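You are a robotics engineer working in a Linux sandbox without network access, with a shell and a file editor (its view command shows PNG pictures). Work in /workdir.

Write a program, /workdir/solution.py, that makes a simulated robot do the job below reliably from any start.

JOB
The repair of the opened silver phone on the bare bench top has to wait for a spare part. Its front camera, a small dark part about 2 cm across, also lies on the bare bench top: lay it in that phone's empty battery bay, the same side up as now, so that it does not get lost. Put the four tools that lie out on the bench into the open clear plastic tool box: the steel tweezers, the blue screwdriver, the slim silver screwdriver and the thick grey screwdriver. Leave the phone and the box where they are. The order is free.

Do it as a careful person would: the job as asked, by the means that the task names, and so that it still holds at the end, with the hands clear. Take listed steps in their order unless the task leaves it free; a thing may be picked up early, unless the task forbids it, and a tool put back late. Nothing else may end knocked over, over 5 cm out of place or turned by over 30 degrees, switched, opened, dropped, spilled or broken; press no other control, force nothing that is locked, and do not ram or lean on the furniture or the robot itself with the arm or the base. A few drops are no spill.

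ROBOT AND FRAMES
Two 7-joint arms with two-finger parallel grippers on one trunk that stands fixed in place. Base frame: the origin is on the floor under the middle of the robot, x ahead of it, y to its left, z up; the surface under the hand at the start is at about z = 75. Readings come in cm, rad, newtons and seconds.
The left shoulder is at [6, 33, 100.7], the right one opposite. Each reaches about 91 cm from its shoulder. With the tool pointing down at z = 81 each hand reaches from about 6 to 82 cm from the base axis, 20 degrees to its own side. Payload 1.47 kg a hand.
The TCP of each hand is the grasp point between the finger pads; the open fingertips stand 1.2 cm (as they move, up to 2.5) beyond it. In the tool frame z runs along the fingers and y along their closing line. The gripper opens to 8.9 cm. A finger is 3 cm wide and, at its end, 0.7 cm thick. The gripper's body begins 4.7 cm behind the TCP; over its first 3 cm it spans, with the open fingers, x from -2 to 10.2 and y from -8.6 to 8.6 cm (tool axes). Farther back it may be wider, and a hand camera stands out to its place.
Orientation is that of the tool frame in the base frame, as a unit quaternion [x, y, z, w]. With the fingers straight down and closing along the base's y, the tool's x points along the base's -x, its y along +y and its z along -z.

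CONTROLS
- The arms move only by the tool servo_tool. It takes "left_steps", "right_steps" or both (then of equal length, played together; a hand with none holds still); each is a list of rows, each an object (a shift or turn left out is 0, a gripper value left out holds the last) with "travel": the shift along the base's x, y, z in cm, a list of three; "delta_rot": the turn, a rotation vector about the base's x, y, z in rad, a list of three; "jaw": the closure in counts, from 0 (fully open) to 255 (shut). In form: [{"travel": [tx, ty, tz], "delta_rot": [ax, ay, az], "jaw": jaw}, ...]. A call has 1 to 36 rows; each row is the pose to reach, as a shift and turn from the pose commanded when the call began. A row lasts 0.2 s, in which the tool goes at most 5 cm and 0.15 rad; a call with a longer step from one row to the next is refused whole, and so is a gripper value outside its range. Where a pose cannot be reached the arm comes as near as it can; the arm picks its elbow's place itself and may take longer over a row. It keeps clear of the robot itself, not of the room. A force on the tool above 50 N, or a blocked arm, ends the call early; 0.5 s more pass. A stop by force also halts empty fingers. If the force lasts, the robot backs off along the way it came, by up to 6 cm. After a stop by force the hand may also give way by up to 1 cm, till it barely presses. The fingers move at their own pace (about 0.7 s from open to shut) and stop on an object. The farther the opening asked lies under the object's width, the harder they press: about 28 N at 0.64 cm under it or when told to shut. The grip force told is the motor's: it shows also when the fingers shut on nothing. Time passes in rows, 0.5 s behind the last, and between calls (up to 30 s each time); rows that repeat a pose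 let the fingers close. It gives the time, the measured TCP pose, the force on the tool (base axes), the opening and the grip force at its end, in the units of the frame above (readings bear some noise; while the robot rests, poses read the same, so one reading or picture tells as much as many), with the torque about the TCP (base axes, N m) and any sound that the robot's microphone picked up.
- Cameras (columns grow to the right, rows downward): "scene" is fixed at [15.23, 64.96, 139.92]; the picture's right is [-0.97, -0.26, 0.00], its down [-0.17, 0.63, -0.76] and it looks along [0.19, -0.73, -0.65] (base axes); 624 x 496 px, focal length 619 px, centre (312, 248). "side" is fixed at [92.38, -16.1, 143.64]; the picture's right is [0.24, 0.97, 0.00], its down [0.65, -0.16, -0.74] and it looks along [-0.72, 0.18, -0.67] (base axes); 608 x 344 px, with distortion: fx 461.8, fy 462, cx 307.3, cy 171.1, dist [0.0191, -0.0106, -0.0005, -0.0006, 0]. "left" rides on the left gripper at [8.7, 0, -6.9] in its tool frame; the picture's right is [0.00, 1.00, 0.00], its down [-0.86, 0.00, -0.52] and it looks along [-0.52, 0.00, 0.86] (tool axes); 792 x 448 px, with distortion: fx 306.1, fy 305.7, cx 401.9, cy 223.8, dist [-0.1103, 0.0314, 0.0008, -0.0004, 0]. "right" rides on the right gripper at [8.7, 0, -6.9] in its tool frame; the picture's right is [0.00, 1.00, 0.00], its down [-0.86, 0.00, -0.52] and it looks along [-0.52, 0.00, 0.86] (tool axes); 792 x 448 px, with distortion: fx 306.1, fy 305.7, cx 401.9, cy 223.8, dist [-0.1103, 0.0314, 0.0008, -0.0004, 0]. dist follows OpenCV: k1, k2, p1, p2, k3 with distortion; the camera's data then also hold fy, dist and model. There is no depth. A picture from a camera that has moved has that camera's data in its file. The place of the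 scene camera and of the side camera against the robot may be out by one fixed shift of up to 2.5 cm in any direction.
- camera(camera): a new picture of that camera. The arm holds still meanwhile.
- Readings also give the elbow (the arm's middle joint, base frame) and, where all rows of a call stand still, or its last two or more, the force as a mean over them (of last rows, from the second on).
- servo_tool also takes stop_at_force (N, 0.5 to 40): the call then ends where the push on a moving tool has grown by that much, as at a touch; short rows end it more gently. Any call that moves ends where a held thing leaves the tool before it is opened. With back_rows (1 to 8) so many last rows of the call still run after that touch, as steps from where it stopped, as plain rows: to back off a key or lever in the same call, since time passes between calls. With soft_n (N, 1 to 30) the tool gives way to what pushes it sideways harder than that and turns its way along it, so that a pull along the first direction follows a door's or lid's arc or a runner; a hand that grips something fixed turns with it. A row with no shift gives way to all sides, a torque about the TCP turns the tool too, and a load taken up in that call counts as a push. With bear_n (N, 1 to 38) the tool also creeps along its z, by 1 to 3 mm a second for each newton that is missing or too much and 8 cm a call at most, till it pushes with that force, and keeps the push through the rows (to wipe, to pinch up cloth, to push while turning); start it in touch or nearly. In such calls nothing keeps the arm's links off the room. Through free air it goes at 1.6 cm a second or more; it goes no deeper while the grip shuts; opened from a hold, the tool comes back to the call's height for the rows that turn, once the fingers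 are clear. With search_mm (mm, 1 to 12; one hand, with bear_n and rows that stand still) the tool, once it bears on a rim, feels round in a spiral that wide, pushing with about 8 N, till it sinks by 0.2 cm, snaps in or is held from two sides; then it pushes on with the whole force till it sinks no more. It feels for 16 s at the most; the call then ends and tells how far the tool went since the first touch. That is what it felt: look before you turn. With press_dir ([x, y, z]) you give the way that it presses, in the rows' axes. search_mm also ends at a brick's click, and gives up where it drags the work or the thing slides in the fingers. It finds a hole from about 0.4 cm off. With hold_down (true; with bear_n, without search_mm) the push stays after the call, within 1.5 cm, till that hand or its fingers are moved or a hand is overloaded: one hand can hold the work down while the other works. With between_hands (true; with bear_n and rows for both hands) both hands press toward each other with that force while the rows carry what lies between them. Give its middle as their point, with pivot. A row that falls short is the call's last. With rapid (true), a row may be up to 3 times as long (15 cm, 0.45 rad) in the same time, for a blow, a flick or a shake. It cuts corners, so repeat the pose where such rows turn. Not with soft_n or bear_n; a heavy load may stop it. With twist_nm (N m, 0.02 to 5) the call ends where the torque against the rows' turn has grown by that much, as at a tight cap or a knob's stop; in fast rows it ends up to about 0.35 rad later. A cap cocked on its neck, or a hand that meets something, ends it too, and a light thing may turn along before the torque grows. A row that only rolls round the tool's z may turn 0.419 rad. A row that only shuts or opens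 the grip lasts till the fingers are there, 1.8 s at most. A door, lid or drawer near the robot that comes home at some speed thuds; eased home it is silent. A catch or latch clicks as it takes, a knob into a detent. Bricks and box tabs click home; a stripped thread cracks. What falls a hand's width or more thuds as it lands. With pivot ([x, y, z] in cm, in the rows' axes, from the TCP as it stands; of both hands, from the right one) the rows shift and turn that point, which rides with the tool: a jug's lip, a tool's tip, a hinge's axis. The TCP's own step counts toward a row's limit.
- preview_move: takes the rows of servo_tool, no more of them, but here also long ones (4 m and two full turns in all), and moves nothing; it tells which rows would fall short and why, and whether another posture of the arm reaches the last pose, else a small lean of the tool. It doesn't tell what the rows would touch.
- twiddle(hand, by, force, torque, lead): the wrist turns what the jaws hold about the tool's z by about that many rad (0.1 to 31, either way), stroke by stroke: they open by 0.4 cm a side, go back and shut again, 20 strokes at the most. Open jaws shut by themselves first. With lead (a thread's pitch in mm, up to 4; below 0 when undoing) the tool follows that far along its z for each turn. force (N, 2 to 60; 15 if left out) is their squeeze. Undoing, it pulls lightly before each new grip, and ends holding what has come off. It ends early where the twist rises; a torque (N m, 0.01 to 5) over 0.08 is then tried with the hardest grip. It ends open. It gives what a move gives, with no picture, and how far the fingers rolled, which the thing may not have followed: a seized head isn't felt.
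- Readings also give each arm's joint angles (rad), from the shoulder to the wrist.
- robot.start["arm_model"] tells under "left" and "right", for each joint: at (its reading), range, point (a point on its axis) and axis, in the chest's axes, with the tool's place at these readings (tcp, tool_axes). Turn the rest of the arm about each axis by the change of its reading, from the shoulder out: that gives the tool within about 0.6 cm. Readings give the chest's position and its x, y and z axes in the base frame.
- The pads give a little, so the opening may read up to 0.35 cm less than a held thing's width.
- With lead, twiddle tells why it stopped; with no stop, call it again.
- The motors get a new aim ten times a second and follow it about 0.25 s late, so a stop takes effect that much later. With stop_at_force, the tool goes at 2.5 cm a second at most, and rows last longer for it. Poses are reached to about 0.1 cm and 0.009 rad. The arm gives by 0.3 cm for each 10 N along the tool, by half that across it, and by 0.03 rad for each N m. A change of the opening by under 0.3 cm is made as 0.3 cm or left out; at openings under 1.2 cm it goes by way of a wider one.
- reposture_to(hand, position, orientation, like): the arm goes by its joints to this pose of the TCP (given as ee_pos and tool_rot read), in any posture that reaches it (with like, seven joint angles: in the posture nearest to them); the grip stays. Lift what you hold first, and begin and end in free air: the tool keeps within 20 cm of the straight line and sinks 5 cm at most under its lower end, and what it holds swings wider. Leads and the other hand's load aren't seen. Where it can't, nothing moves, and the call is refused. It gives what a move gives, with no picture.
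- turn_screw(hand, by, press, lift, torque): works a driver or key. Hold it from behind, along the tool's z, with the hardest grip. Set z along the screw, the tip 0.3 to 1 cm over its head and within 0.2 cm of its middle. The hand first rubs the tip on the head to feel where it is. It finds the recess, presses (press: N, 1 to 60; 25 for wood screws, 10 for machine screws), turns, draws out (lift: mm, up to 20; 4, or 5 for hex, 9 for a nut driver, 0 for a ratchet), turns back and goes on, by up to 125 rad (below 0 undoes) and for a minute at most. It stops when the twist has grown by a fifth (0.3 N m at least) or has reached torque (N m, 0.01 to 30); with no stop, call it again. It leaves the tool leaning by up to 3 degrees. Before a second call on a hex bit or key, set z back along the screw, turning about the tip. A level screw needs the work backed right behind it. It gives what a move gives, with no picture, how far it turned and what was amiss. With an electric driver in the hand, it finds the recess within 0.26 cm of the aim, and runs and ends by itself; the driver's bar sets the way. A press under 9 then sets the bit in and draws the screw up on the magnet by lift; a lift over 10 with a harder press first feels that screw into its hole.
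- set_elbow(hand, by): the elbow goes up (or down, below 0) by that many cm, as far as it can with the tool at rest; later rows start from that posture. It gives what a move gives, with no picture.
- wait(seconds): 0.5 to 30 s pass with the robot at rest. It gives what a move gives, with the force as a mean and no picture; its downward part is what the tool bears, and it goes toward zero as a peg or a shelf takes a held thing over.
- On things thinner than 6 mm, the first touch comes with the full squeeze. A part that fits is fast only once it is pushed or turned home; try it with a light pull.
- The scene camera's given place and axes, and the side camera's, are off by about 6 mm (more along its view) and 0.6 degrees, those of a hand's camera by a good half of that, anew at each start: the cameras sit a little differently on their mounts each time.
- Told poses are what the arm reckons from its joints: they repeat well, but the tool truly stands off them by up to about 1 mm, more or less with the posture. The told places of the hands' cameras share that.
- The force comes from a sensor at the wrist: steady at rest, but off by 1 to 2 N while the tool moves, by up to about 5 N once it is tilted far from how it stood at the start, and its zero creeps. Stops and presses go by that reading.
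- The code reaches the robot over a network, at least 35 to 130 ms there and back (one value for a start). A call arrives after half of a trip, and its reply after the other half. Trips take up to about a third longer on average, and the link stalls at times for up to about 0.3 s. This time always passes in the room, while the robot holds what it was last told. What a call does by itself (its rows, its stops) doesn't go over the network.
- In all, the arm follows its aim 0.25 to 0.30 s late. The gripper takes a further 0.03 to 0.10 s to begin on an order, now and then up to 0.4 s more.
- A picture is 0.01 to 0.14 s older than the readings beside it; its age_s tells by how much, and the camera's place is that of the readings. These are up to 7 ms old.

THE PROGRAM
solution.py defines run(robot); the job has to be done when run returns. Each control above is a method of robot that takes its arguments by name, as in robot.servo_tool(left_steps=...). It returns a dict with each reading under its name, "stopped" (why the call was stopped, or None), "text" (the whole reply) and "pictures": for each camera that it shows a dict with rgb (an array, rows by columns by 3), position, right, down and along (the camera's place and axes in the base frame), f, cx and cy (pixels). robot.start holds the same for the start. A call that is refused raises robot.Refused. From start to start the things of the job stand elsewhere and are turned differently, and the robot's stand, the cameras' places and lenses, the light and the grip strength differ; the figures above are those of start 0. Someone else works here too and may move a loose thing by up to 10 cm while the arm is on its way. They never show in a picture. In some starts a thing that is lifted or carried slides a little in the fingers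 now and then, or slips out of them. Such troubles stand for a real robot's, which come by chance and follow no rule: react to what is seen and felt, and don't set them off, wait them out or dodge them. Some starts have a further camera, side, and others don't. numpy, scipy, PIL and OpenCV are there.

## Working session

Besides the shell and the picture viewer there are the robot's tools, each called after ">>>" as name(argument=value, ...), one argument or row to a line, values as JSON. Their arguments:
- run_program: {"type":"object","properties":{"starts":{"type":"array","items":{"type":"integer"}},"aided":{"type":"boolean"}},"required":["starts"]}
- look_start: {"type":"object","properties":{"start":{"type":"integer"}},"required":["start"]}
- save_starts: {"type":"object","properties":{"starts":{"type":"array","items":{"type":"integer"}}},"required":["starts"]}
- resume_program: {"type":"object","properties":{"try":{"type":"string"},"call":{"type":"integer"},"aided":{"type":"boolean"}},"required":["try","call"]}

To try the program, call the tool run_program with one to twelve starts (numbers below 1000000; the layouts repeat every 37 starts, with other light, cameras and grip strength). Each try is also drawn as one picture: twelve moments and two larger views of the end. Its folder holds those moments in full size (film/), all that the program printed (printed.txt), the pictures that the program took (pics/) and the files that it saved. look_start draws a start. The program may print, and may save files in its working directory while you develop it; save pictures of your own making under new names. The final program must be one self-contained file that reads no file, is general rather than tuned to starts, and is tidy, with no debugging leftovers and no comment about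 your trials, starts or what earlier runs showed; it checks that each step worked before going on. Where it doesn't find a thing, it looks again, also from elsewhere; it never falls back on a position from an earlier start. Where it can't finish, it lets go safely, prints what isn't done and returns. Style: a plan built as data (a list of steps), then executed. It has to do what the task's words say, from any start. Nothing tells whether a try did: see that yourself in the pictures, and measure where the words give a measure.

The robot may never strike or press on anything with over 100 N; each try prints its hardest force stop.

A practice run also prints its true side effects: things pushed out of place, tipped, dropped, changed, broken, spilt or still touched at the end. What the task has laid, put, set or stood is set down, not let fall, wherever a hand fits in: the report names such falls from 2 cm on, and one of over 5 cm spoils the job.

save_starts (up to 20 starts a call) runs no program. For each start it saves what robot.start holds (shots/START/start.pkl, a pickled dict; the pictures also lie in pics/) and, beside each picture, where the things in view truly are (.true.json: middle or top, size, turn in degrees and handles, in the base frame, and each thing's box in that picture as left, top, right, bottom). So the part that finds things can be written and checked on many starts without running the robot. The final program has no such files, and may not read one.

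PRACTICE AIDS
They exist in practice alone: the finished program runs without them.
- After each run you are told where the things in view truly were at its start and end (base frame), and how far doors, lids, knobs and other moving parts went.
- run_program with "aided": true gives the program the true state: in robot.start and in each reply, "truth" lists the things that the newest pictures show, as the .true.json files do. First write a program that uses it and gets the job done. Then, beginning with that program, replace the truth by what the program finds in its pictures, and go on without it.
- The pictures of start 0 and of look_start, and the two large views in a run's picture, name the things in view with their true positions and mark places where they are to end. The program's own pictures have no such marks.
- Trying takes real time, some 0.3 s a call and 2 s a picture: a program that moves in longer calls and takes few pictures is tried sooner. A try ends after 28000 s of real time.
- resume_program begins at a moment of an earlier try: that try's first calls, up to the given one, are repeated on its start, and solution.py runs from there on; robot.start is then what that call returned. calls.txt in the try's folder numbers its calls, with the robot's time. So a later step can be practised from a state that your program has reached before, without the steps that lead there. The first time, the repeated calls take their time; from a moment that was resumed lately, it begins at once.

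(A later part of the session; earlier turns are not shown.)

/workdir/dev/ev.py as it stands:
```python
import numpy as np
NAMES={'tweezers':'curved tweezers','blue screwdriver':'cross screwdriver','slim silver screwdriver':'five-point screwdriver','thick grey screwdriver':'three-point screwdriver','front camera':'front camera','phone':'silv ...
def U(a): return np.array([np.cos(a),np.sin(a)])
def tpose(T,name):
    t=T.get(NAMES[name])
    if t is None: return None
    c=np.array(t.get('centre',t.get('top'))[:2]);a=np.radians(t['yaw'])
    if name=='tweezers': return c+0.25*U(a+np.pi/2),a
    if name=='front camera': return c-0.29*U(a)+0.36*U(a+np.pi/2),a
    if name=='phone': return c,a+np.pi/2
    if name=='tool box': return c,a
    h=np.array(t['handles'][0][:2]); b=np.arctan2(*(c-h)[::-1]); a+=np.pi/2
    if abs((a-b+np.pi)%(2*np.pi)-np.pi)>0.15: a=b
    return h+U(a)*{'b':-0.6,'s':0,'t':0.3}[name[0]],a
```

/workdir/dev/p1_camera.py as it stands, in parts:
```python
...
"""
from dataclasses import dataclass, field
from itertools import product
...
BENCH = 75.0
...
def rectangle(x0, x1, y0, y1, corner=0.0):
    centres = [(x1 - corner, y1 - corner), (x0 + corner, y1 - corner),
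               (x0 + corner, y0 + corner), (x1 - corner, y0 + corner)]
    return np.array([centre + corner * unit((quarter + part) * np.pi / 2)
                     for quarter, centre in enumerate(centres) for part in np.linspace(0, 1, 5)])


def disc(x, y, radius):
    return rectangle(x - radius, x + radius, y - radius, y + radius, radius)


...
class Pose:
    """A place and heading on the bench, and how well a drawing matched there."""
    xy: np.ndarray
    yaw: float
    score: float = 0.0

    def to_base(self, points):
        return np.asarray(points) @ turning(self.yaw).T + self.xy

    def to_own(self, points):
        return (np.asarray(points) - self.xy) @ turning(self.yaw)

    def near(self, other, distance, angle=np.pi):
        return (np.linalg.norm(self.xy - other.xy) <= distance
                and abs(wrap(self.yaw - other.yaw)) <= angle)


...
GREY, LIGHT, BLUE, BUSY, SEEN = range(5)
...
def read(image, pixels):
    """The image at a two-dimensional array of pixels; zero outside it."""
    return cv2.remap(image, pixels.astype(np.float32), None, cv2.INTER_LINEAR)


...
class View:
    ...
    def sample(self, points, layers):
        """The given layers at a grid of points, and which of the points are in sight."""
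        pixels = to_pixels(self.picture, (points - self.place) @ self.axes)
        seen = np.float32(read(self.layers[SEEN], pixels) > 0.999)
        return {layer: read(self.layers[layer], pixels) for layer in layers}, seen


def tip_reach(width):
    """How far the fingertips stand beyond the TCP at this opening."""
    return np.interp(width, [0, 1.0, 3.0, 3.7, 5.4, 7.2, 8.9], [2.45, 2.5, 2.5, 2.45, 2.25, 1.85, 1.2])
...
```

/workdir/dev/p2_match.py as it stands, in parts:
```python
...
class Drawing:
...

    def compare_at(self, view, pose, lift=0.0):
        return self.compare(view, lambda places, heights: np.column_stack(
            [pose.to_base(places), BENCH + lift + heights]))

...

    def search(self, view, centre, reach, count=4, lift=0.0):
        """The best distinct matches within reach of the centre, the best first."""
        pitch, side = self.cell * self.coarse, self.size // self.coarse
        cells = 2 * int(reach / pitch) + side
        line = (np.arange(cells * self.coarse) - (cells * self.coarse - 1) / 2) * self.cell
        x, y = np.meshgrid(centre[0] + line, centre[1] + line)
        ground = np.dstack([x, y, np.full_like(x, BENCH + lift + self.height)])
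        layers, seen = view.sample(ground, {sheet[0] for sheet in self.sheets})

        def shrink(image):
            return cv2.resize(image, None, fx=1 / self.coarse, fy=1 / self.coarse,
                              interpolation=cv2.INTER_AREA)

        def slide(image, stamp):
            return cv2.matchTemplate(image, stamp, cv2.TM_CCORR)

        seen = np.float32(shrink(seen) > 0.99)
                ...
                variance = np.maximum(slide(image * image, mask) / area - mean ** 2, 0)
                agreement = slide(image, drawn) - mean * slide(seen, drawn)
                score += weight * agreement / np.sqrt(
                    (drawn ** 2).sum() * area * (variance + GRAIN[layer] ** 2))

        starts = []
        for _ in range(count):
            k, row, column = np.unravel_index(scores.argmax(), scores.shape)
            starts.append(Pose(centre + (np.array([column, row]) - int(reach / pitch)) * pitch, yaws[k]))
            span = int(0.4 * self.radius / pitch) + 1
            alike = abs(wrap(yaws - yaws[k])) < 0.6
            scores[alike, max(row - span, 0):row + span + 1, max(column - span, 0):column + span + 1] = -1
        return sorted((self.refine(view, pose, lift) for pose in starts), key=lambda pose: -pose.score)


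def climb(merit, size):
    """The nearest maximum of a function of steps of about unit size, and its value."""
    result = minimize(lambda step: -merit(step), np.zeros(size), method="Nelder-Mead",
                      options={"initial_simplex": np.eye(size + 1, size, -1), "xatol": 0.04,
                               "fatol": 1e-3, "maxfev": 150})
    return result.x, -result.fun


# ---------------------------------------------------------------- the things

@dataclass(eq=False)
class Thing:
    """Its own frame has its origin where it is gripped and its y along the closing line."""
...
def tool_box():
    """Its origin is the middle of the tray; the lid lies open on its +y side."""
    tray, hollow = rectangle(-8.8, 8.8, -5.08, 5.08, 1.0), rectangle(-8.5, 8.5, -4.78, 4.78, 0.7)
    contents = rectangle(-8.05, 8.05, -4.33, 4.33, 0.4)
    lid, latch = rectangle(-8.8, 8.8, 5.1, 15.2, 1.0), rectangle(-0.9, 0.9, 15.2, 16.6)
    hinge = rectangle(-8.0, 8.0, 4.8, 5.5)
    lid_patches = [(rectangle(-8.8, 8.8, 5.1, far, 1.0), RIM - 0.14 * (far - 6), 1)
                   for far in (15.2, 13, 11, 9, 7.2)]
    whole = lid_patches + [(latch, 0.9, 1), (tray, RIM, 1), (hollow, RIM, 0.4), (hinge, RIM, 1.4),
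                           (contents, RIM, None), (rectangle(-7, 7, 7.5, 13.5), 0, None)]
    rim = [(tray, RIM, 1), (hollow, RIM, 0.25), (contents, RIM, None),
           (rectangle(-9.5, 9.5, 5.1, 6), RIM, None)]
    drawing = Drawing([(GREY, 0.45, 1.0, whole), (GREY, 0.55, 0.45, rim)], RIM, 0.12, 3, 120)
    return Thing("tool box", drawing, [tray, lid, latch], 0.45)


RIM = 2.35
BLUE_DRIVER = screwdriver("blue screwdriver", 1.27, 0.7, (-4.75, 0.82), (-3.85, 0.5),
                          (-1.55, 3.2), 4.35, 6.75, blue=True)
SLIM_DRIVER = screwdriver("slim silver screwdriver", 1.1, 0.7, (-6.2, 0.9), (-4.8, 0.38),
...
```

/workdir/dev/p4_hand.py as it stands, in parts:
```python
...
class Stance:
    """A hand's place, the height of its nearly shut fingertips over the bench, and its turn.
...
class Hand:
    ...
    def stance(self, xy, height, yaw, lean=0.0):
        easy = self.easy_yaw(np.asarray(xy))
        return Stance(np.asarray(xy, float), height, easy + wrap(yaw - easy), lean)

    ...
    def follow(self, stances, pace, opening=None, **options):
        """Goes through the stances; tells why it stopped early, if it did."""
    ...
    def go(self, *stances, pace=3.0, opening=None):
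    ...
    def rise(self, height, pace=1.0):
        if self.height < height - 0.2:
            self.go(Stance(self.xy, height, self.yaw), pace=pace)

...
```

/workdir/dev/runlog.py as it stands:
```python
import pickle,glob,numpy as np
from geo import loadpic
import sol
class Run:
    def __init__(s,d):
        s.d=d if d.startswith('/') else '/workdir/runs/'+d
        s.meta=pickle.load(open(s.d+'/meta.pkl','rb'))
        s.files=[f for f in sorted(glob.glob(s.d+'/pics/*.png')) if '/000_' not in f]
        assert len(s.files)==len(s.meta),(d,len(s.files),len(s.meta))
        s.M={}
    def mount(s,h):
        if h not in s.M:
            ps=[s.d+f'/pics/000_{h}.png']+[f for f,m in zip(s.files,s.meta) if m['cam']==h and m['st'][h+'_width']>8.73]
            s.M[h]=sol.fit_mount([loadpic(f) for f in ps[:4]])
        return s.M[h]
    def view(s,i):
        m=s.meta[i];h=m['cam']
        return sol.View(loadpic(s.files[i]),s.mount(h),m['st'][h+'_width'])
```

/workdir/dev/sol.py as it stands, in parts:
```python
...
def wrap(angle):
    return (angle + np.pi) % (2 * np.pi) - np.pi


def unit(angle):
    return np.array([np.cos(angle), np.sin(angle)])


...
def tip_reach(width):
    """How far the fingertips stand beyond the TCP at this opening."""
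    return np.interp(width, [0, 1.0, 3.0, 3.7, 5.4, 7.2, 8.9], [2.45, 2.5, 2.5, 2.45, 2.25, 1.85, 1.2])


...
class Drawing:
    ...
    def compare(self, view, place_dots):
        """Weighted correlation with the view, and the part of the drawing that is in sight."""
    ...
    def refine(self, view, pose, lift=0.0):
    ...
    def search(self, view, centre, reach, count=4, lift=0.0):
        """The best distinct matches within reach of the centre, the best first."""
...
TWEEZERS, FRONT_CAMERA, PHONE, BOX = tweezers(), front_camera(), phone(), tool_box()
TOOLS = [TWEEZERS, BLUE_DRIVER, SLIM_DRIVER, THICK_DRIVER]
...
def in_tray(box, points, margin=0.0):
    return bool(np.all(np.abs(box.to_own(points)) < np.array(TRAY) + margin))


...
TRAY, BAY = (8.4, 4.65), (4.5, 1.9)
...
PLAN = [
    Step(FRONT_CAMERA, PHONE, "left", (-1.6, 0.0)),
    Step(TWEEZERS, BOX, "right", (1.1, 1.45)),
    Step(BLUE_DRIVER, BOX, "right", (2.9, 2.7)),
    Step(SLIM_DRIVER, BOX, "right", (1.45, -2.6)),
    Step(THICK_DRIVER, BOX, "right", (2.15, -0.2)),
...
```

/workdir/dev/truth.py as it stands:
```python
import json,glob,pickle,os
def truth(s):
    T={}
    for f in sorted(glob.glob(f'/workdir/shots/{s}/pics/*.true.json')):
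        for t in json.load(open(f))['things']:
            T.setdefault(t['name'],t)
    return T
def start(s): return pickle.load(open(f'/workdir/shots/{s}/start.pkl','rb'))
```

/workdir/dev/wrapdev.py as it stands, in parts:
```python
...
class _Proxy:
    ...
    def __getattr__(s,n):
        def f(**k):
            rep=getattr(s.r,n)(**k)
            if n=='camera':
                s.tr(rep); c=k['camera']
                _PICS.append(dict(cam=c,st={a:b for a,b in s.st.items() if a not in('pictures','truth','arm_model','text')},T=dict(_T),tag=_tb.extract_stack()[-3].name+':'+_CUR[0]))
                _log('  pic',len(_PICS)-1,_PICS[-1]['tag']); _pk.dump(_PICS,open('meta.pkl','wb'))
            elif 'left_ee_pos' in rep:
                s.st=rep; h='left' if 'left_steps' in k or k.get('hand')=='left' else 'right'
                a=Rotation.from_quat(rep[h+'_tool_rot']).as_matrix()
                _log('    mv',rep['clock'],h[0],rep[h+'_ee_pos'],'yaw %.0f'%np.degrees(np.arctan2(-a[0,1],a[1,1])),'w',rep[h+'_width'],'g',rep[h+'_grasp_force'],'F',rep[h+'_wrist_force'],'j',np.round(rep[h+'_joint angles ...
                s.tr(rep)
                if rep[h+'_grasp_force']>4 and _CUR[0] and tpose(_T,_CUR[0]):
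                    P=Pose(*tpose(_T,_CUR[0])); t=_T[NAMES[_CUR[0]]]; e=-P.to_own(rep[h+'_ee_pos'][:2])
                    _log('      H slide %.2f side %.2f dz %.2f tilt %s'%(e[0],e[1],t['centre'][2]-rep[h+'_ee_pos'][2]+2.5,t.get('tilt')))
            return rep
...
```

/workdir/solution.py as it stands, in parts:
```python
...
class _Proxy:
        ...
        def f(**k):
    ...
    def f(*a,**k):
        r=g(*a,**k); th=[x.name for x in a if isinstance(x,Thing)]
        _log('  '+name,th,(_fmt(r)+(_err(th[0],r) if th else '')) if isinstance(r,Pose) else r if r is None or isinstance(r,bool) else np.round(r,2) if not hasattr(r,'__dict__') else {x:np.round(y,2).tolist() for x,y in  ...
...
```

```bash
cd /workdir; cat > dev/show.sh <<'E'
sed -n "$2p" /workdir/runs/$1/dev.txt | sed 's/ j \[[^]]*\]//; s/the force on the tool changed b/TOUCH/; s/^ *//' | cut -c1-140
E
bash dev/show.sh 008_start9 56,84; echo; bash dev/show.sh 008_start8 48,56;echo; bash dev/show.sh 008_start10 17,23; echo;  bash dev/show.sh 008_start11 51,58; echo; bash dev/show.sh 008_start12 15,42; bash dev/show.sh 008_start12 172,182
```

```text
pic 8 pick:tweezers
mv 78.7 r [47.13, 6.14, 78.14] yaw -113 w 2.89 g 0.0 F [0.3, 0.2, 0.1] 
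mv 81.0 r [47.1, 6.22, 77.58] yaw -113 w 2.89 g 0.0 F [0.1, -0.1, 0.8]  TOUCH
mv 83.2 r [47.0, 6.22, 77.6] yaw -113 w 1.05 g 26.3 F [0.1, 0.1, 0.5] 
H slide 0.10 side -0.03 dz 0.00 tilt 0
mv 84.8 r [47.02, 6.22, 81.25] yaw -113 w 1.05 g 26.3 F [0.5, 0.0, -0.1] 
T curved tweezers [47.4, 6.2, 78.7] 67.0 0
H slide 0.13 side -0.11 dz -0.05 tilt 0
pic 9 lay:tweezers
seat_in_hand ['tweezers'] [0.04 0.04 0.84]
mv 91.4 r [39.23, -38.42, 81.31] yaw 79 w 1.05 g 26.5 F [0.2, 0.3, 0.0] 
T curved tweezers [38.8, -38.9, 78.4] -100.0 7
H slide 0.55 side -0.09 dz -0.41 tilt 7
pic 10 lay:tweezers
seat_in_hand ['tweezers'] [0.79 0.22 0.82]
mv 92.6 r [39.34, -38.38, 81.31] yaw 79 w 1.05 g 26.3 F [-0.1, 0.2, -0.1] 
H slide 0.49 side -0.11 dz -0.41 tilt 8
mv 93.8 r [39.34, -38.45, 80.28] yaw 79 w 1.05 g 26.1 F [0.3, 0.2, 0.2] 
T curved tweezers [38.9, -38.9, 77.4] -100.0 7
H slide 0.52 side -0.11 dz -0.38 tilt 7
mv 97.2 r [39.38, -38.48, 78.89] yaw 79 w 0.0 g 0.2 F [0.3, 0.3, 1.0]  the held thing left the tool; t
T curved tweezers [38.6, -38.8, 76.2] -100.0 2
mv 98.0 r [39.38, -38.46, 79.02] yaw 79 w 0.0 g 0.0 F [0.3, 0.1, 0.9] 
mv 99.0 r [39.39, -38.47, 79.04] yaw 79 w 0.59 g 0.1 F [0.6, 0.0, 0.8] 
mv 100.6 r [39.31, -38.46, 83.42] yaw 79 w 0.59 g 0.0 F [0.2, 0.3, -0.1] 
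mv 102.3 r [39.36, -38.48, 83.47] yaw 79 w 8.83 g 0.1 F [0.1, 0.2, -0.1] 
pic 11 lay:tweezers
LAY blue screwdriver
mv 106.0 r [35.05, -10.09, 83.5] yaw -180 w 8.83 g 0.1 F [0.0, 0.2, 0.4] 

mv 62.9 r [53.02, 3.07, 83.53] yaw -132 w 8.88 g 0.0 F [0.6, 0.0, 0.3] 
pic 6 pick:tweezers
find tweezers 2 (52.87,3.10,49) s=0.94  err(-0.14,0.06,-0.4)
mv 66.8 r [52.94, 3.06, 83.48] yaw -132 w 2.89 g 0.1 F [0.1, 0.4, 0.2] 
mv 68.2 r [52.8, 3.11, 80.3] yaw -131 w 2.89 g 0.1 F [0.2, 0.2, 0.3] 
T curved tweezers [57.0, -1.9, 75.1] 75.0 0
pic 7 pick:tweezers
SETBACK the tweezers has moved
mv 69.8 r [52.81, 3.17, 83.52] yaw -131 w 2.89 g 0.1 F [0.2, 0.5, -0.2] 

find front camera 2 (38.86,14.02,6) s=0.93  err(0.09,-0.01,-0.6)
mv 36.3 l [39.0, 14.1, 83.45] yaw 97 w 2.75 g 0.0 F [-0.1, -0.1, 0.2] 
mv 37.5 l [38.83, 13.99, 80.31] yaw 96 w 2.75 g 0.0 F [0.3, -0.1, 0.0] 
T front camera [30.5, 12.9, 75.2] 8.0 0
T front camera [29.7, 12.8, 75.2] 8.0 0
pic 3 pick:front camera
SETBACK the front camera has moved

pic 7 pick:tweezers
find tweezers 2 (28.87,8.52,111) s=0.94  err(0.06,-0.13,0.4)
mv 75.7 r [28.94, 8.36, 83.48] yaw 112 w 2.89 g 0.0 F [-0.3, 0.0, 0.0] 
mv 76.9 r [28.8, 8.54, 80.24] yaw 111 w 2.89 g 0.0 F [0.1, 0.0, -0.1] 
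T curved tweezers [32.0, 1.9, 75.1] 112.0 0
T curved tweezers [32.9, -0.1, 75.1] 112.0 0
pic 8 pick:tweezers
SETBACK the tweezers has moved

mv 32.3 l [41.51, 14.28, 83.56] yaw 88 w 8.87 g 0.0 F [0.5, 0.3, 0.1] 
pic 2 pick:front camera
find front camera 2 (41.51,14.28,-88) s=0.92  err(0.01,0.15,1.9)
mv 34.2 l [41.54, 14.41, 83.5] yaw 88 w 2.75 g 0.1 F [0.2, 0.3, -0.1] 
mv 35.5 l [41.43, 14.29, 80.31] yaw 92 w 2.75 g 0.0 F [0.4, 0.2, -0.3] 
T front camera [35.8, 16.2, 75.2] -91.0 0
pic 3 pick:front camera
SETBACK the front camera has moved
mv 37.2 l [41.48, 14.27, 83.55] yaw 92 w 2.75 g 0.1 F [0.1, 0.2, -0.2] 
LAY front camera
mv 38.6 l [41.49, 14.27, 83.42] yaw 92 w 8.87 g 0.1 F [0.3, 0.2, -0.2] 
pic 4 pick:front camera
find front camera 2 None  TRUE (36.17,16.48,-91) s=0.00
find front camera 13 None  TRUE (36.17,16.48,-91) s=0.00
SETBACK the front camera is no longer where it was
mv 40.4 l [41.51, 14.3, 83.53] yaw 92 w 8.87 g 0.0 F [0.3, 0.3, -0.2] 
LAY front camera
mv 44.6 l [23.96, 45.96, 96.55] yaw 90 w 8.87 g 0.0 F [0.2, 0.5, 0.1] 
mv 47.9 r [42.04, 1.99, 99.44] yaw -90 w 8.87 g 0.1 F [0.0, -0.3, 0.4] 
pic 5 survey:front camera
find front camera 25 (35.97,16.74,-87) s=0.85  err(-0.25,-0.20,4.1)
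mv 52.3 r [41.95, -36.06, 98.57] yaw -90 w 8.87 g 0.1 F [-0.4, -0.3, 0.5] 
mv 56.3 l [35.99, 16.77, 83.44] yaw 93 w 8.87 g 0.0 F [0.2, 0.1, 0.1] 
pic 6 pick:front camera
find front camera 2 (36.27,16.49,-89) s=0.91  err(-0.01,0.10,1.8)
mv 58.4 l [36.0, 16.73, 83.46] yaw 93 w 2.75 g 0.2 F [0.2, 0.2, 0.3] 
mv 59.7 l [36.3, 16.52, 80.25] yaw 91 w 2.75 g 0.0 F [0.4, 0.0, -0.3] 
pic 7 pick:front camera
mv 184.6 r [51.57, -24.61, 83.54] yaw 91 w 8.87 g 0.1 F [-0.1, -0.3, 0.0] 
pic 24 lay:slim silver screwdriver
LAY thick grey screwdriver
mv 188.2 r [40.74, -14.9, 83.46] yaw -179 w 8.87 g 0.0 F [-0.2, 0.0, 0.0] 
pic 25 pick:thick grey screwdriver
find thick grey screwdriver 2 (40.69,-14.96,-0) s=0.77  err(-0.21,0.04,-0.1)
mv 191.7 r [40.74, -14.9, 83.46] yaw -179 w 2.84 g 0.0 F [-0.1, 0.0, 0.0] 
mv 192.9 r [40.69, -14.57, 80.29] yaw -180 w 2.84 g 0.1 F [0.0, -0.3, 0.3] 
pic 26 pick:thick grey screwdriver
mv 195.3 r [40.63, -14.69, 78.61] yaw 180 w 2.84 g 0.2 F [-0.7, -0.4, 1.4]  TOUCH
SETBACK the fingers met something beside the thick grey screwdriver
```

```bash
cd /workdir/dev; cat p1_camera.py p2_match.py p3_sight.py p4_hand.py > ../solution.py; cat >> ../solution.py <<'E'

def run(robot):
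    h=Hand(robot,'right')
    t=[t for t in robot.start['truth'] if t['name']=='clear tool box'][0]
    B=Pose(np.array(t['top'][:2]),np.radians(t['yaw']))
    def boxnow():
        t=[t for t in h.readings.get('truth',[]) if t['name']=='clear tool box']
        return t[0]['top'] if t else None
    h.go(h.stance(B.to_base((-10,8)),6,-np.pi),opening=0)
    out=[]
    for u in (10.3,10.1,9.9,9.7,9.5,9.2,8.0,7.0,4.0):
        a=h.stance(B.to_base((-u,8.5)),3,-np.pi); h.go(a,pace=1); h.go(a)
        h.follow([Stance(a.xy,-0.3,a.yaw)],0.1,stop_at_force=2.5)
        out.append((round(float(-B.to_own(h.xy)[0]),2),round(h.height,2))); h.rise(3)
    print('side',out,boxnow()); out=[]
    for v in (6.5,8,10,12,13.5,14.5,15.5,16.0,16.3,16.6):
        a=h.stance(B.to_base((-5,v)),3,-np.pi/2); h.go(a,pace=1); h.go(a)
        h.follow([Stance(a.xy,-0.3,a.yaw)],0.1,stop_at_force=2.5)
        out.append((round(float(B.to_own(h.xy)[1]),2),round(h.height,2))); h.rise(3)
    print('along',out,boxnow())
    print([t for t in h.readings['truth'] if t['name'] in('tool box lid','tool box')])
E
```

```text
(no output)
```

>>> run_program(
  starts=[12],
  aided=true,
)

```text
start 12: the program ran to its end; ended at 175 s after 77 calls; force stops 0; side effects: none; picture: runs/009_start12/film.png
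truly, at the start (base frame, cm): front camera middle [41.0, 14.0, 75.2], turned -90.0 degrees; silver housing battery bay top [46.6, 23.9, 75.1], turned -90.0 degrees; curved tweezers middle [40.8, 0.7, 75.1], turned -177.0 degrees; clear tool box top [49.1, -26.0, 75.2], turned 90.0 degrees; five-point screwdriver middle [41.2, -10.0, 75.6], turned -90.0 degrees; cross screwdriver middle [41.8, -5.0, 75.7], turned -91.0 degrees; three-point screwdriver middle [41.8, -15.0, 75.8], turned -90.0 degrees; fan dial middle [56.6, 38.1, 95.1], turned to 0.0 degrees (shut 0.0, open 120.0); fan rotor middle [59.7, 30.9, 115.6], turned to -0.2 degrees (shut 0.0, open 360.0); logic board middle [47.9, 22.1, 75.3], turned -90.0 degrees; tilting fan head middle [59.7, 33.9, 115.7], turned to -0.0 degrees (shut 0.0, open 30.0); opened phone middle [47.0, 23.0, 75.3], turned -90.0 degrees; rear camera middle [53.1, 20.9, 75.3], turned -90.0 degrees; speaker module middle [42.0, 21.0, 75.3], turned -90.0 degrees; rubber press block middle [48.6, -19.0, 75.6], turned 90.0 degrees; three-point screwdriver swivel middle [36.2, -15.0, 75.9], turned to -0.0 degrees (shut 0.0, open 360.0)
truly, at the end (base frame, cm): front camera middle [41.0, 14.0, 75.2], turned -90.0 degrees; silver housing battery bay top [46.6, 23.9, 75.1], turned -90.0 degrees; curved tweezers middle [40.8, 0.7, 75.1], turned -177.0 degrees; clear tool box top [49.1, -26.0, 75.2], turned 90.0 degrees; five-point screwdriver middle [41.2, -10.0, 75.6], turned -90.0 degrees; cross screwdriver middle [41.8, -5.0, 75.7], turned -91.0 degrees; three-point screwdriver middle [41.8, -15.0, 75.8], turned -90.0 degrees; tool box lid middle [38.8, -26.0, 76.2], turned to 188.0 degrees (shut 0.0, open 188.0); cotton wad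 middle [47.2, -31.4, 75.9]; ring magnet middle [48.0, -27.2, 75.7], turned 89.0 degrees; three-point screwdriver swivel middle [36.2, -15.0, 75.9], turned to -0.0 degrees (shut 0.0, open 360.0); tool box middle [49.2, -26.0, 76.2], turned 90.0 degrees; brass-capped screwdriver swivel middle [50.3, -32.9, 75.8], turned to 3.3 degrees (shut 0.0, open 360.0); brass-capped screwdriver middle [51.2, -26.9, 75.7], turned -9.0 degrees; flat screwdriver swivel middle [52.2, -33.5, 75.9], turned to 0.2 degrees (shut 0.0, open 360.0); flat screwdriver middle [52.6, -28.1, 75.9], turned -3.0 degrees
truly, parts that move: fan dial turns from 0 (shut) to 120 (open) degrees: 0 at the start, 0 to 0 on the way, 0 at the end; fan rotor turns from 0 (shut) to 360 (open) degrees: -0.2 at the start, -0.2 to -0.2 on the way, -0.2 at the end; tilting fan head turns from 0 (shut) to 30 (open) degrees: -0 at the start, -0 to -0 on the way, -0 at the end; three-point screwdriver swivel turns from 0 (shut) to 360 (open) degrees: -0 at the start, -0 to -0 on the way, -0 at the end; brass-capped screwdriver swivel turns from 0 (shut) to 360 (open) degrees: -0.1 at the start, -0.1 to 3.3 on the way, 3.3 at the end; tool box lid turns from 0 (shut) to 188 (open) degrees: 188 at the start, 188 to 188 on the way, 188 at the end; flat screwdriver swivel turns from 0 (shut) to 360 (open) degrees: 0 at the start, -0.2 to 0.4 on the way, 0.2 at the end
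side [(10.33, -0.06), (10.04, -0.08), (9.9, 1.06), (9.69, 1.05), (9.51, 1.03), (9.29, 1.06), (7.97, 1.54), (7.05, 1.54), (4.02, 1.57)] [49.2, -26.0, 75.2]
along [(6.54, 1.66), (7.98, 1.46), (10.03, 1.05), (12.0, 0.68), (13.46, 0.44), (14.47, 0.3), (15.52, 0.54), (15.99, -0.04), (16.27, -0.07), (16.65, -0.07)] [49.1, -26.0, 75.2]
[{'name': 'tool box lid', 'centre': [38.8, -26.0, 76.2], 'handles': [[33.0, -26.1, 75.8]], 'moves': 'turns', 'axis': [0.0, -1.0, 0.0], 'pivot': [43.9, -26.0, 77.4], 'now': 188.0, 'shut_open': [0.0, 188.0]}, {'name': 'tool box', 'centre': [49.2, -26.0, 76.2], 'size': [17.6, 10.4, 2.4], 'yaw': 90.0, 'tilt': 0, 'foot_top_z': [75.0, 77.4]}]
```

```bash
cd /workdir/dev; nproc; cat > t8.py <<'E'
import numpy as np, glob, sys, sol
from sol import *
from runlog import Run
from ev import *
from multiprocessing import Pool
def best(th,view,exp,reach):
    c=[]
    for lift in (0.1,0.7,1.3):
        for p in th.drawing.search(view,exp.xy,reach,count=4,lift=lift):
            c.append((p.score,lift,p))
    return max(c,key=lambda x:x[0]), max([x for x in c if abs(wrap(x[2].yaw-exp.yaw))<0.6] or [(0,0,exp)],key=lambda x:x[0])
def job(d):
    R=Run(d); out=[]
    post={}
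    for i,m in enumerate(R.meta):
        if m['tag'].startswith('lay:') and m['st'][m['cam']+'_width']>8: post[m['tag'][4:]]=i
    prev=0
    for st in PLAN[1:]:
        th=st.thing
        if th.name not in post: continue
        i=post[th.name]; T=R.meta[i]['T']; B=Pose(*tpose(T,'tool box')); P=Pose(*tpose(T,th.name))
        exp=Pose(B.to_base(st.place),B.yaw+np.pi)
        a,b=best(th,R.view(i),exp,4); fa,fb=best(th,R.view(prev),exp,4)
        e=P.to_own(b[2].xy); tl=T[NAMES[th.name]]['centre'][2]-75-{'t':0.8,'b':0.7,'s':0.6}[th.name[0]]+(0.7 if th is TWEEZERS else 0)
        out.append(f"{th.name[:3]} {a[0]:.2f}/{b[0]:.2f} l{b[1]}/{tl:.1f} e({e[0]:.1f},{e[1]:.1f}) F {fa[0]:.2f}/{fb[0]:.2f}")
        prev=i
    return d.split('/')[-1][9:]+' '+' | '.join(out)
if __name__=='__main__':
    for r in Pool(8).map(job,sorted(glob.glob('/workdir/runs/00[78]_*'))): print(r)
E
time OMP_NUM_THREADS=1 python3 t8.py
```

```text
2
2 twe 0.80/0.80 l0.7/1.2 e(-0.5,0.1) F 0.57/0.46 | blu 0.58/0.58 l0.7/1.1 e(0.6,0.0) F 0.22/0.22 | sli 0.61/0.56 l0.1/1.1 e(-1.9,-0.1) F 0.59/0.39
5 twe 0.58/0.58 l0.7/1.2 e(-0.4,0.1) F 0.50/0.46 | blu 0.69/0.69 l1.3/1.1 e(-0.0,0.0) F 0.22/0.22 | sli 0.60/0.56 l0.7/1.1 e(-1.2,-5.5) F 0.77/0.55 | thi 0.55/0.55 l0.1/1.2 e(-0.2,-3.1) F 0.53/0.53
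7 twe 0.53/0.53 l1.3/1.9 e(3.8,-3.7) F 0.51/0.49 | blu 0.73/0.73 l1.3/1.1 e(-0.1,-0.0) F 0.26/0.26 | sli 0.53/0.51 l1.3/1.1 e(-0.5,0.1) F 0.73/0.47 | thi 0.63/0.63 l0.7/1.2 e(0.0,-3.3) F 0.62/0.62
1 twe 0.78/0.78 l0.7/1.2 e(-0.5,0.1) F 0.57/0.45 | blu 0.62/0.62 l1.3/1.1 e(-0.0,0.1) F 0.21/0.21 | sli 0.59/0.54 l0.1/1.1 e(-2.0,-0.0) F 0.71/0.37 | thi 0.58/0.58 l1.3/1.2 e(0.3,-2.7) F 0.58/0.58
10 twe 0.68/0.68 l0.7/1.2 e(-0.4,0.1) F 0.60/0.46 | blu 0.64/0.64 l0.7/1.1 e(0.5,0.0) F 0.23/0.23 | sli 0.57/0.48 l0.1/0.9 e(0.4,0.3) F 0.64/0.42 | thi 0.53/0.51 l1.3/1.2 e(0.3,-2.7) F 0.56/0.50
11 twe 0.71/0.71 l0.1/1.2 e(2.5,0.2) F 0.48/0.42 | blu 0.65/0.65 l0.7/1.1 e(0.6,0.1) F 0.25/0.21 | sli 0.64/0.52 l0.1/1.1 e(-2.2,-0.0) F 0.58/0.47 | thi 0.54/0.54 l1.3/1.2 e(-0.2,-3.4) F 0.54/0.54
12 twe 0.72/0.72 l1.3/1.2 e(-0.1,0.1) F 0.51/0.48 | blu 0.68/0.68 l1.3/1.1 e(-0.1,0.1) F 0.35/0.22 | sli 0.51/0.51 l0.7/1.1 e(-1.2,-0.1) F 0.71/0.39
13 twe 0.76/0.76 l1.3/1.2 e(-0.1,0.1) F 0.57/0.47 | blu 0.59/0.59 l0.1/1.1 e(0.9,0.0) F 0.25/0.25 | sli 0.58/0.58 l1.3/0.2 e(-0.5,-5.7) F 0.56/0.47 | thi 0.58/0.58 l0.7/1.2 e(0.2,-2.9) F 0.60/0.60
14 twe 0.79/0.79 l0.7/1.2 e(-0.5,0.0) F 0.52/0.50 | blu 0.68/0.68 l1.3/1.1 e(-0.0,0.0) F 0.22/0.22 | sli 0.69/0.51 l0.7/1.0 e(-0.2,-0.0) F 0.72/0.39 | thi 0.65/0.61 l1.3/1.2 e(-0.3,-2.8) F 0.67/0.59
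15 twe 0.73/0.73 l0.7/1.2 e(-0.5,-0.0) F 0.52/0.52 | blu 0.61/0.61 l1.3/1.1 e(0.0,-0.1) F 0.21/0.21 | sli 0.66/0.56 l0.1/1.1 e(-1.6,-0.2) F 0.71/0.55 | thi 0.61/0.61 l1.3/1.2 e(-0.9,-2.8) F 0.51/0.51
3 twe 0.76/0.76 l1.3/1.2 e(-0.1,0.1) F 0.47/0.47 | blu 0.67/0.67 l1.3/1.1 e(-0.0,0.0) F 0.25/0.21 | sli 0.66/0.46 l0.7/1.0 e(2.9,0.9) F 0.73/0.36 | thi 0.62/0.62 l1.3/1.2 e(-0.4,-2.8) F 0.56/0.56
4 twe 0.78/0.78 l0.7/1.2 e(-0.4,-0.0) F 0.59/0.00 | blu 0.69/0.69 l1.3/1.1 e(-0.0,-0.1) F 0.22/0.22 | sli 0.62/0.58 l0.1/1.1 e(-1.9,-0.2) F 0.72/0.38 | thi 0.64/0.64 l0.7/1.2 e(-0.3,-3.0) F 0.63/0.59
6 twe 0.79/0.79 l0.1/1.2 e(-0.8,0.1) F 0.58/0.45 | blu 0.62/0.62 l1.3/1.1 e(0.0,-0.0) F 0.22/0.22 | sli 0.54/0.54 l0.1/1.1 e(-1.8,-0.2) F 0.67/0.38 | thi 0.59/0.59 l0.1/1.2 e(0.2,-3.2) F 0.59/0.59
8 twe 0.76/0.76 l0.7/1.2 e(-0.5,0.1) F 0.51/0.50 | blu 0.60/0.60 l1.3/1.1 e(-0.0,-0.0) F 0.22/0.22 | sli 0.46/0.46 l0.1/1.1 e(-2.1,-0.1) F 0.71/0.39 | thi 0.60/0.60 l0.7/1.2 e(0.3,-2.9) F 0.63/0.63
9 twe 0.80/0.80 l1.3/1.2 e(-0.1,0.1) F 0.53/0.42 | blu 0.71/0.71 l1.3/1.1 e(-0.1,0.2) F 0.19/0.19 | sli 0.69/0.58 l0.1/1.1 e(-2.1,-0.1) F 0.73/0.39 | thi 0.65/0.65 l0.1/1.2 e(-0.7,-4.2) F 0.62/0.62
real	2m32.343s
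user	5m0.222s
sys	0m0.490s
```

```bash
cd /workdir/dev; cat > t9.py <<'E'
import numpy as np, glob, sys, sol
from sol import *
from runlog import Run
from ev import *
from truth import start
from multiprocessing import Pool
def seat(tool, view, turn, around=0.0):
    ahead = -np.cos(turn) * view.tool_axes[:, 0]
    up = -view.tool_axes[:, 2]
    pivot = view.tool_place - (tip_reach(tool.width) - tool.drawing.height) * up
    def merit(slide, pitch):
        axis = np.cos(pitch) * ahead + np.sin(pitch) * up
        return tool.drawing.compare(view, lambda places, _: (
            pivot + (places[:, :1] + slide) * axis + places[:, 1:] * np.cross(up, ahead)))[0]-0.7*pitch**2-0.02*(slide-around)**2
    b=max(product(around+np.arange(-2, 2.1, 0.2), np.arange(-0.24, 0.25, 0.06)),key=lambda seat: merit(*seat))
    return *b,merit(*b)
def job(d):
    R=Run(d); out=[]
    for i,m in enumerate(R.meta):
        if not m['tag'].startswith('lay:'): continue
        th=[t for t in TOOLS+[FRONT_CAMERA] if t.name==m['tag'][4:]][0]; w=m['st'][m['cam']+'_width']
        P=Pose(*tpose(m['T'],th.name)); v=R.view(i)
        if th is FRONT_CAMERA:
            H=Pose(*tpose(m['T'],'phone')); r=PHONE.drawing.refine(v,H)
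            out.append('P%.2f'%r.score)
            if w>8:
                c=th.drawing.search(v,H.xy,7,count=3,lift=0.1); out.append('cam %.2f(%.1f) %.2f'%(c[0].score,np.linalg.norm(c[0].xy-P.xy),c[1].score))
        elif w<3:
            turn=0 if unit(P.yaw)@v.tool_axes[:2,0]<0 else np.pi
            s=seat(th,v,turn); tr=-P.to_own(v.tool_place[:2])[0]
            B=Pose(*tpose(m['T'],'tool box')); over=in_tray(B,P.xy)
            out.append(('' if over else '|'+th.name[:2]+('0 ' if turn==0 else 'p '))+'%.1f/%.2f'%(s[0]-tr,s[2])+(' B%.2f/%.1f'%((r:=BOX.drawing.refine(v,B)).score,np.linalg.norm(r.xy-B.xy)) if over else ''))
    return d.split('/')[-1][9:]+' '+' '.join(out)
if __name__=='__main__':
    print([j['range'] for j in start(0)['arm_model']['right']['joints']] if 'joints' in start(0)['arm_model']['right'] else start(0)['arm_model']['right'].keys())
    for r in Pool(2).map(job,sorted(glob.glob('/workdir/runs/00[78]_*'))): print(r.replace('0.','.'))
E
time OMP_NUM_THREADS=1 python3 t9.py
```

```text
dict_keys(['at', 'range', 'point', 'axis', 'slides', 'tcp', 'tool_axes'])
2 P.66 P.73 cam .90(.2) .58 |twp -.1/.90 -.2/.79 B.85/.1 |bl0 .3/.81 .4/.74 B.81/.1 |slp .3/.75 .5/.37 B.80/.1
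5 P.68 P.75 cam .88(.2) .58 |twp -.3/.85 -.3/.85 B.80/.1 |blp -.1/.84 -.1/.64 B.70/.1 |slp .0/.76 -.1/.41 B.74/.1 |thp -.3/.78 -.5/.44 B.76/.1
7 P.66 P.74 cam .88(.1) .66 |tw0 .1/.81 .0/.64 B.88/.2 |blp -.1/.85 -.0/.66 B.64/.1 |slp -.0/.76 -.2/.42 B.84/.1 |thp -.3/.77 -.3/.46 B.81/.1
1 P.66 P.74 cam .89(.1) .67 |twp -.2/.87 -.1/.76 B.79/.1 |blp -.1/.83 -.1/.55 B.65/.2 |slp -.0/.75 .3/.36 B.78/.1 |thp -.3/.74 .0/.40 B.78/.1
10 P.65 P.73 cam .89(.1) .56 |twp -.2/.89 -.1/.70 B.83/.1 |bl0 .2/.82 .3/.74 B.82/.1 |sl0 .3/.85 .4/.59 B.89/.1 |th0 .4/.83 .4/.41 B.87/.1
11 P.69 P.74 cam .88(.2) .60 |tw0 .1/.86 -.7/.59 B.77/.2 |bl0 .5/.84 .3/.76 B.68/.2 |slp .4/.74 -.2/.39 B.75/.2 |thp -.1/.75 -.5/.43 B.79/.3
12 P.67 P.74 cam .90(.1) .66 |tw0 .1/.75 .1/.72 B.89/.1 |blp -.1/.83 -.1/.70 B.66/.1 |slp .4/.73 -.1/.40 B.83/.1
13 P.66 P.74 cam .90(.2) .63 |tw0 -.1/.81 .1/.60 B.84/.2 |bl0 .2/.81 .4/.72 B.76/.2 |slp .5/.74 -.1/.41 B.76/.1 |thp -.0/.73 -.3/.42 B.75/.1
14 P.68 P.73 cam .88(.1) .61 |twp -.2/.87 -.3/.69 B.63/.2 |blp -.0/.84 -.2/.68 B.51/.0 |slp .4/.74 -.2/.39 B.60/.2 |thp -.3/.75 -.5/.44 B.62/.9
15 P.64 P.73 cam .89(.2) .57 |twp -.2/.82 -.2/.63 B.77/.2 |blp .1/.83 -.0/.57 B.55/.1 |slp .4/.74 -.2/.36 B.77/.1 |thp -.1/.74 .1/.24 B.76/.1
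3 P.67 P.73 cam .85(.2) .85 |tw0 -.1/.80 .0/.58 B.78/.1 |blp .0/.83 -.0/.63 B.57/.0 |slp .4/.74 .2/.45 B.65/.2 |thp -.2/.74 -.0/.39 B.70/.2
4 P.67 P.74 cam .88(.1) .62 |twp -.2/.86 -.1/.75 B.66/.1 |blp -.1/.85 -.1/.66 B.49/.5 |slp .3/.75 .1/.38 B.61/.1 |thp -.3/.73 -.5/.40 B.64/.7
6 P.69 P.74 cam .88(.1) .58 |twp -.3/.82 -.1/.69 B.84/.0 |blp -.1/.81 -.2/.55 B.64/.5 |slp .4/.73 .2/.38 B.83/.1 |thp -.3/.72 -.2/.37 B.82/.2
8 P.67 P.74 cam .88(.1) .88 |twp -.1/.85 -.1/.78 B.83/.1 |blp .0/.84 -.1/.59 B.62/.3 |slp .1/.74 .2/.38 B.76/.1 |thp -.1/.75 -.5/.40 B.79/.1
9 P.65 P.73 cam .90(.1) .64 |twp -.1/.83 .3/.75 B.74/.1 |blp -.0/.84 -.1/.75 B.59/.1 |slp .3/.74 .2/.42 B.73/.1 |thp -.1/.76 -.4/.46 B.72/.1
real	0m23.066s
user	0m42.514s
sys	0m0.315s
```

```bash
cd /workdir/dev; python3 -c "
from truth import start
print(start(0)['arm_model']['right']['range'])"
python3 - <<'E'
s=open('p1_camera.py').read()
s=s.replace("from dataclasses import dataclass, field","from dataclasses import dataclass, replace")
s=s.replace('''    """A place and heading on the bench, and how well a drawing matched there."""
    xy: np.ndarray
    yaw: float
    score: float = 0.0
''','''    """A place and heading, the height of what the thing lies on, and how well it matched."""
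    xy: np.ndarray
    yaw: float
    lift: float = 0.0
    score: float = 0.0
''')
s=s.replace('''@dataclass
class Pose:''','''def trace(outline):
    """Closely spaced points along an outline."""
    loop = np.vstack([outline, outline[:1]])
    way = np.r_[0, np.cumsum(np.linalg.norm(np.diff(loop, axis=0), axis=1))]
    return np.column_stack([np.interp(np.arange(0, way[-1], 0.25), way, axis) for axis in loop.T])


def border(outlines, distance=0.0):
    """Points all round the outlines, at this distance from their hull."""
    around = np.concatenate(outlines)[:, None] + disc(0, 0, distance)
    return trace(cv2.convexHull(np.float32(around.reshape(-1, 2)))[:, 0])


def gap(points, outlines):
    """The least distance from the points to the outlines; below 0 within one."""
    return min((-cv2.pointPolygonTest(np.float32(outline), (float(x), float(y)), True)
                for outline in outlines for x, y in points), default=10.0)


@dataclass
class Pose:''')
s=s.replace('''    def near(self, other''','''    def encloses(self, points, half_size):
        return bool(np.all(np.abs(self.to_own(points)) < half_size))

    def near(self, other''')
s=s.replace('''        return {layer: read(self.layers[layer], pixels) for layer in layers}, seen
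''','''        return {layer: read(self.layers[layer], pixels) for layer in layers}, seen

    def sample_level(self, places, height, layers=(GREY, LIGHT, BLUE, BUSY)):
        return self.sample(np.dstack([places, np.full(places.shape[:2], BENCH + height)]), layers)
''')
open('p1_camera.py','w').write(s)

s=open('p2_match.py').read()
a=s.index("    def compare_at("); b=s.index("    def search(")
s=s[:a]+'''    def compare_at(self, view, pose):
        return self.compare(view, lambda places, heights: np.column_stack(
            [pose.to_base(places), BENCH + pose.lift + heights]))

    def refine(self, view, rough):
        """The best match close to a rough pose."""
        scale = self.cell * self.coarse * np.array([1, 1, 1.5 / self.radius])

        def shifted(step):
            ahead, aside, turn = step * scale
            return Pose(rough.to_base((ahead, aside)), wrap(rough.yaw + turn), rough.lift)

        def merit(step):
            return self.compare_at(view, shifted(step))[0]

        start = max(np.outer(np.arange(-3, 3.1, 0.5), (1, 0, 0)), key=merit)
        result = minimize(lambda step: -merit(step), start, method="Nelder-Mead",
                          options={"initial_simplex": start + np.eye(4, 3, -1), "xatol": 0.04,
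                                   "fatol": 1e-3, "maxfev": 150})
        return replace(shifted(result.x), score=-result.fun)

'''+s[b:]
s=s.replace('''        x, y = np.meshgrid(centre[0] + line, centre[1] + line)
        ground = np.dstack([x, y, np.full_like(x, BENCH + lift + self.height)])
        layers, seen = view.sample(ground, {sheet[0] for sheet in self.sheets})
''','''        layers, seen = view.sample_level(np.dstack(np.meshgrid(line, line)) + centre,
                                         lift + self.height, {sheet[0] for sheet in self.sheets})
''')
s=s.replace('''            starts.append(Pose(centre + (np.array([column, row]) - int(reach / pitch)) * pitch, yaws[k]))
''','''            place = centre + (np.array([column, row]) - int(reach / pitch)) * pitch
            starts.append(Pose(place, yaws[k], lift))
''')
s=s.replace("self.refine(view, pose, lift) for pose in starts","self.refine(view, pose) for pose in starts")
a=s.index("def climb("); b=s.index("# ---------------------------------------------------------------- the things")
s=s[:a]+s[b:]
s=s.replace('''    return Thing("tool box", drawing, [tray, lid, latch], 0.45)''','''    return Thing("tool box", drawing, [tray, rectangle(-9.2, 9.2, 5.1, 15.3), latch], 0.45)''')
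s=s.replace("RIM = 2.35\n","RIM = 2.35\nTRAY, BAY = np.array([8.4, 4.65]), np.array([4.5, 1.9])\n")
open('p2_match.py','w').write(s)
E
cat > p3_sight.py <<'E'


# ---------------------------------------------------------------- reading the views

def layers_at(view, pose, places, height):
    layers, seen = view.sample_level(pose.to_base(places)[None], pose.lift + height)
    return {layer: values[seen > 0] for layer, values in layers.items()}


def stands_free(thing, view, pose):
    """Whether the match lies on a plain surface, and not amid clutter or on the mat."""
    around = layers_at(view, pose, border(thing.outlines, 0.9), thing.drawing.height)
    if len(around[BUSY]) < 20:
        return False
    plain = np.mean((around[BUSY] < 0.4) & (around[LIGHT] > np.percentile(around[LIGHT], 80) - 0.45))
    return plain > (0.8 if thing is FRONT_CAMERA else 0.55) and np.mean(around[BLUE] > 0.2) < 0.2


def best_explanation(tool, view, pose):
    """Whether the match has this tool's colour, and no other tool fits it better."""
    body = layers_at(view, pose, np.linspace((-3, 0), (3, 0), 20), tool.drawing.height)
    around = layers_at(view, pose, border(tool.outlines, 0.9), tool.drawing.height)
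    if len(body[BLUE]) < 10 or (np.median(body[BLUE]) > 0.2) != tool.blue:
        return False
    if tool.blue:
        return True
    if np.median(body[LIGHT]) < np.median(around[LIGHT]) - 0.5:
        return False
    rivals = [other.drawing.search(view, pose.xy, 2.0, 1, pose.lift)[0]
              for other in TOOLS if other is not tool and not other.blue]
    return all(rival.score < pose.score or abs(pose.to_own(rival.xy)[1]) > 0.7 for rival in rivals)


def lid_height(box, xy):
    """The height of the sloping lid at this place; 0 beside it."""
    along, across = box.to_own(xy)
    return 2.7 - 0.14 * across if abs(along) < 9 and 5.1 < across < 15.2 else 0.0


def find(thing, view, centre, reach, box=None):
    """Where the thing lies in this view, or None. Tools inside the box are passed over."""
    for pose in thing.drawing.search(view, centre, reach, 3 + int(reach / 5)):
        if thing in TOOLS and box:
            if box.encloses(pose.xy, TRAY + 0.8):
                continue
            if lid_height(box, pose.xy):
                pose = thing.drawing.search(view, pose.xy, 1.5, 1, lid_height(box, pose.xy))[0]
        if (pose.score > thing.least_score and thing.drawing.compare_at(view, pose)[1] > 0.6
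                and (thing is BOX or stands_free(thing, view, pose))
                and (thing not in TOOLS or best_explanation(thing, view, pose))):
            return pose
    return None


def slide_in_hand(tool, view, turn, expected):
    """How far toward its tip a held tool's origin sits from the fingers. The turn is the
    tool's heading less the hand's yaw."""
    ahead, up = -np.cos(turn) * view.tool_axes[:, 0], -view.tool_axes[:, 2]
    pivot = view.tool_place - (tip_reach(tool.width) - tool.drawing.height) * up

    def merit(seat):
        slide, pitch = seat
        axis = np.cos(pitch) * ahead + np.sin(pitch) * up
        score, _ = tool.drawing.compare(view, lambda places, _: (
            pivot + (places[:, :1] + slide) * axis + places[:, 1:] * np.cross(up, ahead)))
        return score - 0.7 * pitch ** 2 - 0.02 * (slide - expected) ** 2

    return max(product(expected + np.arange(-2.4, 2.5, 0.2), np.arange(-0.3, 0.31, 0.06)), key=merit)[0]


@dataclass
class Inspection:
    """A view of the phone or the box from straight above it, and its pose in that view."""
    view: View
    pose: Pose


def new_patches(before, after, half_size, height):
    """The connected patches of places, in the holder's frame, where something new shows."""
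    cell = 0.08
    places = np.dstack(np.meshgrid(*(np.arange(-half, half, cell) for half in half_size)))

    def sheet(view, pose):
        layers, seen = view.sample_level(pose.to_base(places), height)
        return np.dstack([layers[LIGHT], layers[GREY], layers[BLUE]]), seen

    now, seen = sheet(after.view, after.pose)
    new, near = seen > 0, np.ones((3, 3), np.uint8)
    for pose in (before.pose, after.pose):  # the holder may have been nudged, but not the bench
        then, seen = sheet(before.view, pose)
        beyond = np.maximum(now - cv2.dilate(then, near), cv2.erode(then, near) - now)
        new &= (beyond.max(2) > 0.1) & (seen > 0)
    count, labels = cv2.connectedComponents(cv2.dilate(np.uint8(new), near, iterations=3))
    patches = [places[new & (labels == label)] for label in range(1, count)]
    return sorted((patch for patch in patches if len(patch) * cell ** 2 > 0.2), key=len, reverse=True)


def find_at_box(tool, before, after):
    """The pose of the tool that has come to lie in the tray or across its rim, or None."""
    box = after.pose
    patches = [patch for patch in new_patches(before, after, TRAY + 13, RIM)
               if np.all(np.abs(patch) < TRAY + 0.2, axis=1).sum() > 15]
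    if sum(map(len, patches)) < 150:
        return None
    places = np.concatenate(patches)
    middle = places.mean(0)
    axis = np.linalg.svd(places - middle, full_matrices=False)[2][0]
    rough = Pose(box.to_base(middle), box.yaw + np.arctan2(axis[1], axis[0]))
    if np.any(np.abs(places) > TRAY + 0.7, axis=1).sum() < 15:
        return rough
    return max((tool.drawing.refine(after.view, Pose(rough.to_base((shift, 0)), rough.yaw + turn, RIM))
                for shift, turn in product((-1, 1), (0, np.pi))), key=lambda pose: pose.score)


def find_at_phone(part, before, after):
    """The pose of the part that has come to lie in the bay or elsewhere on the phone, or None."""
    phone = after.pose
    for patch in new_patches(before, after, (8, 5), 0.5):
        if gap([patch.mean(0)], PHONE.outlines) < 0.8:
            return part.drawing.search(after.view, phone.to_base(patch.mean(0)), 1.0, 3, 0.2)[0]
    return None
E
```

```text
[[-3.05433, 3.05433], [-2.02458, 2.05949], [-3.05433, 3.05433], [-0.05236, 3.15905], [-3.05433, 3.05433], [-1.65806, 3.10669], [-3.05433, 3.05433]]
```

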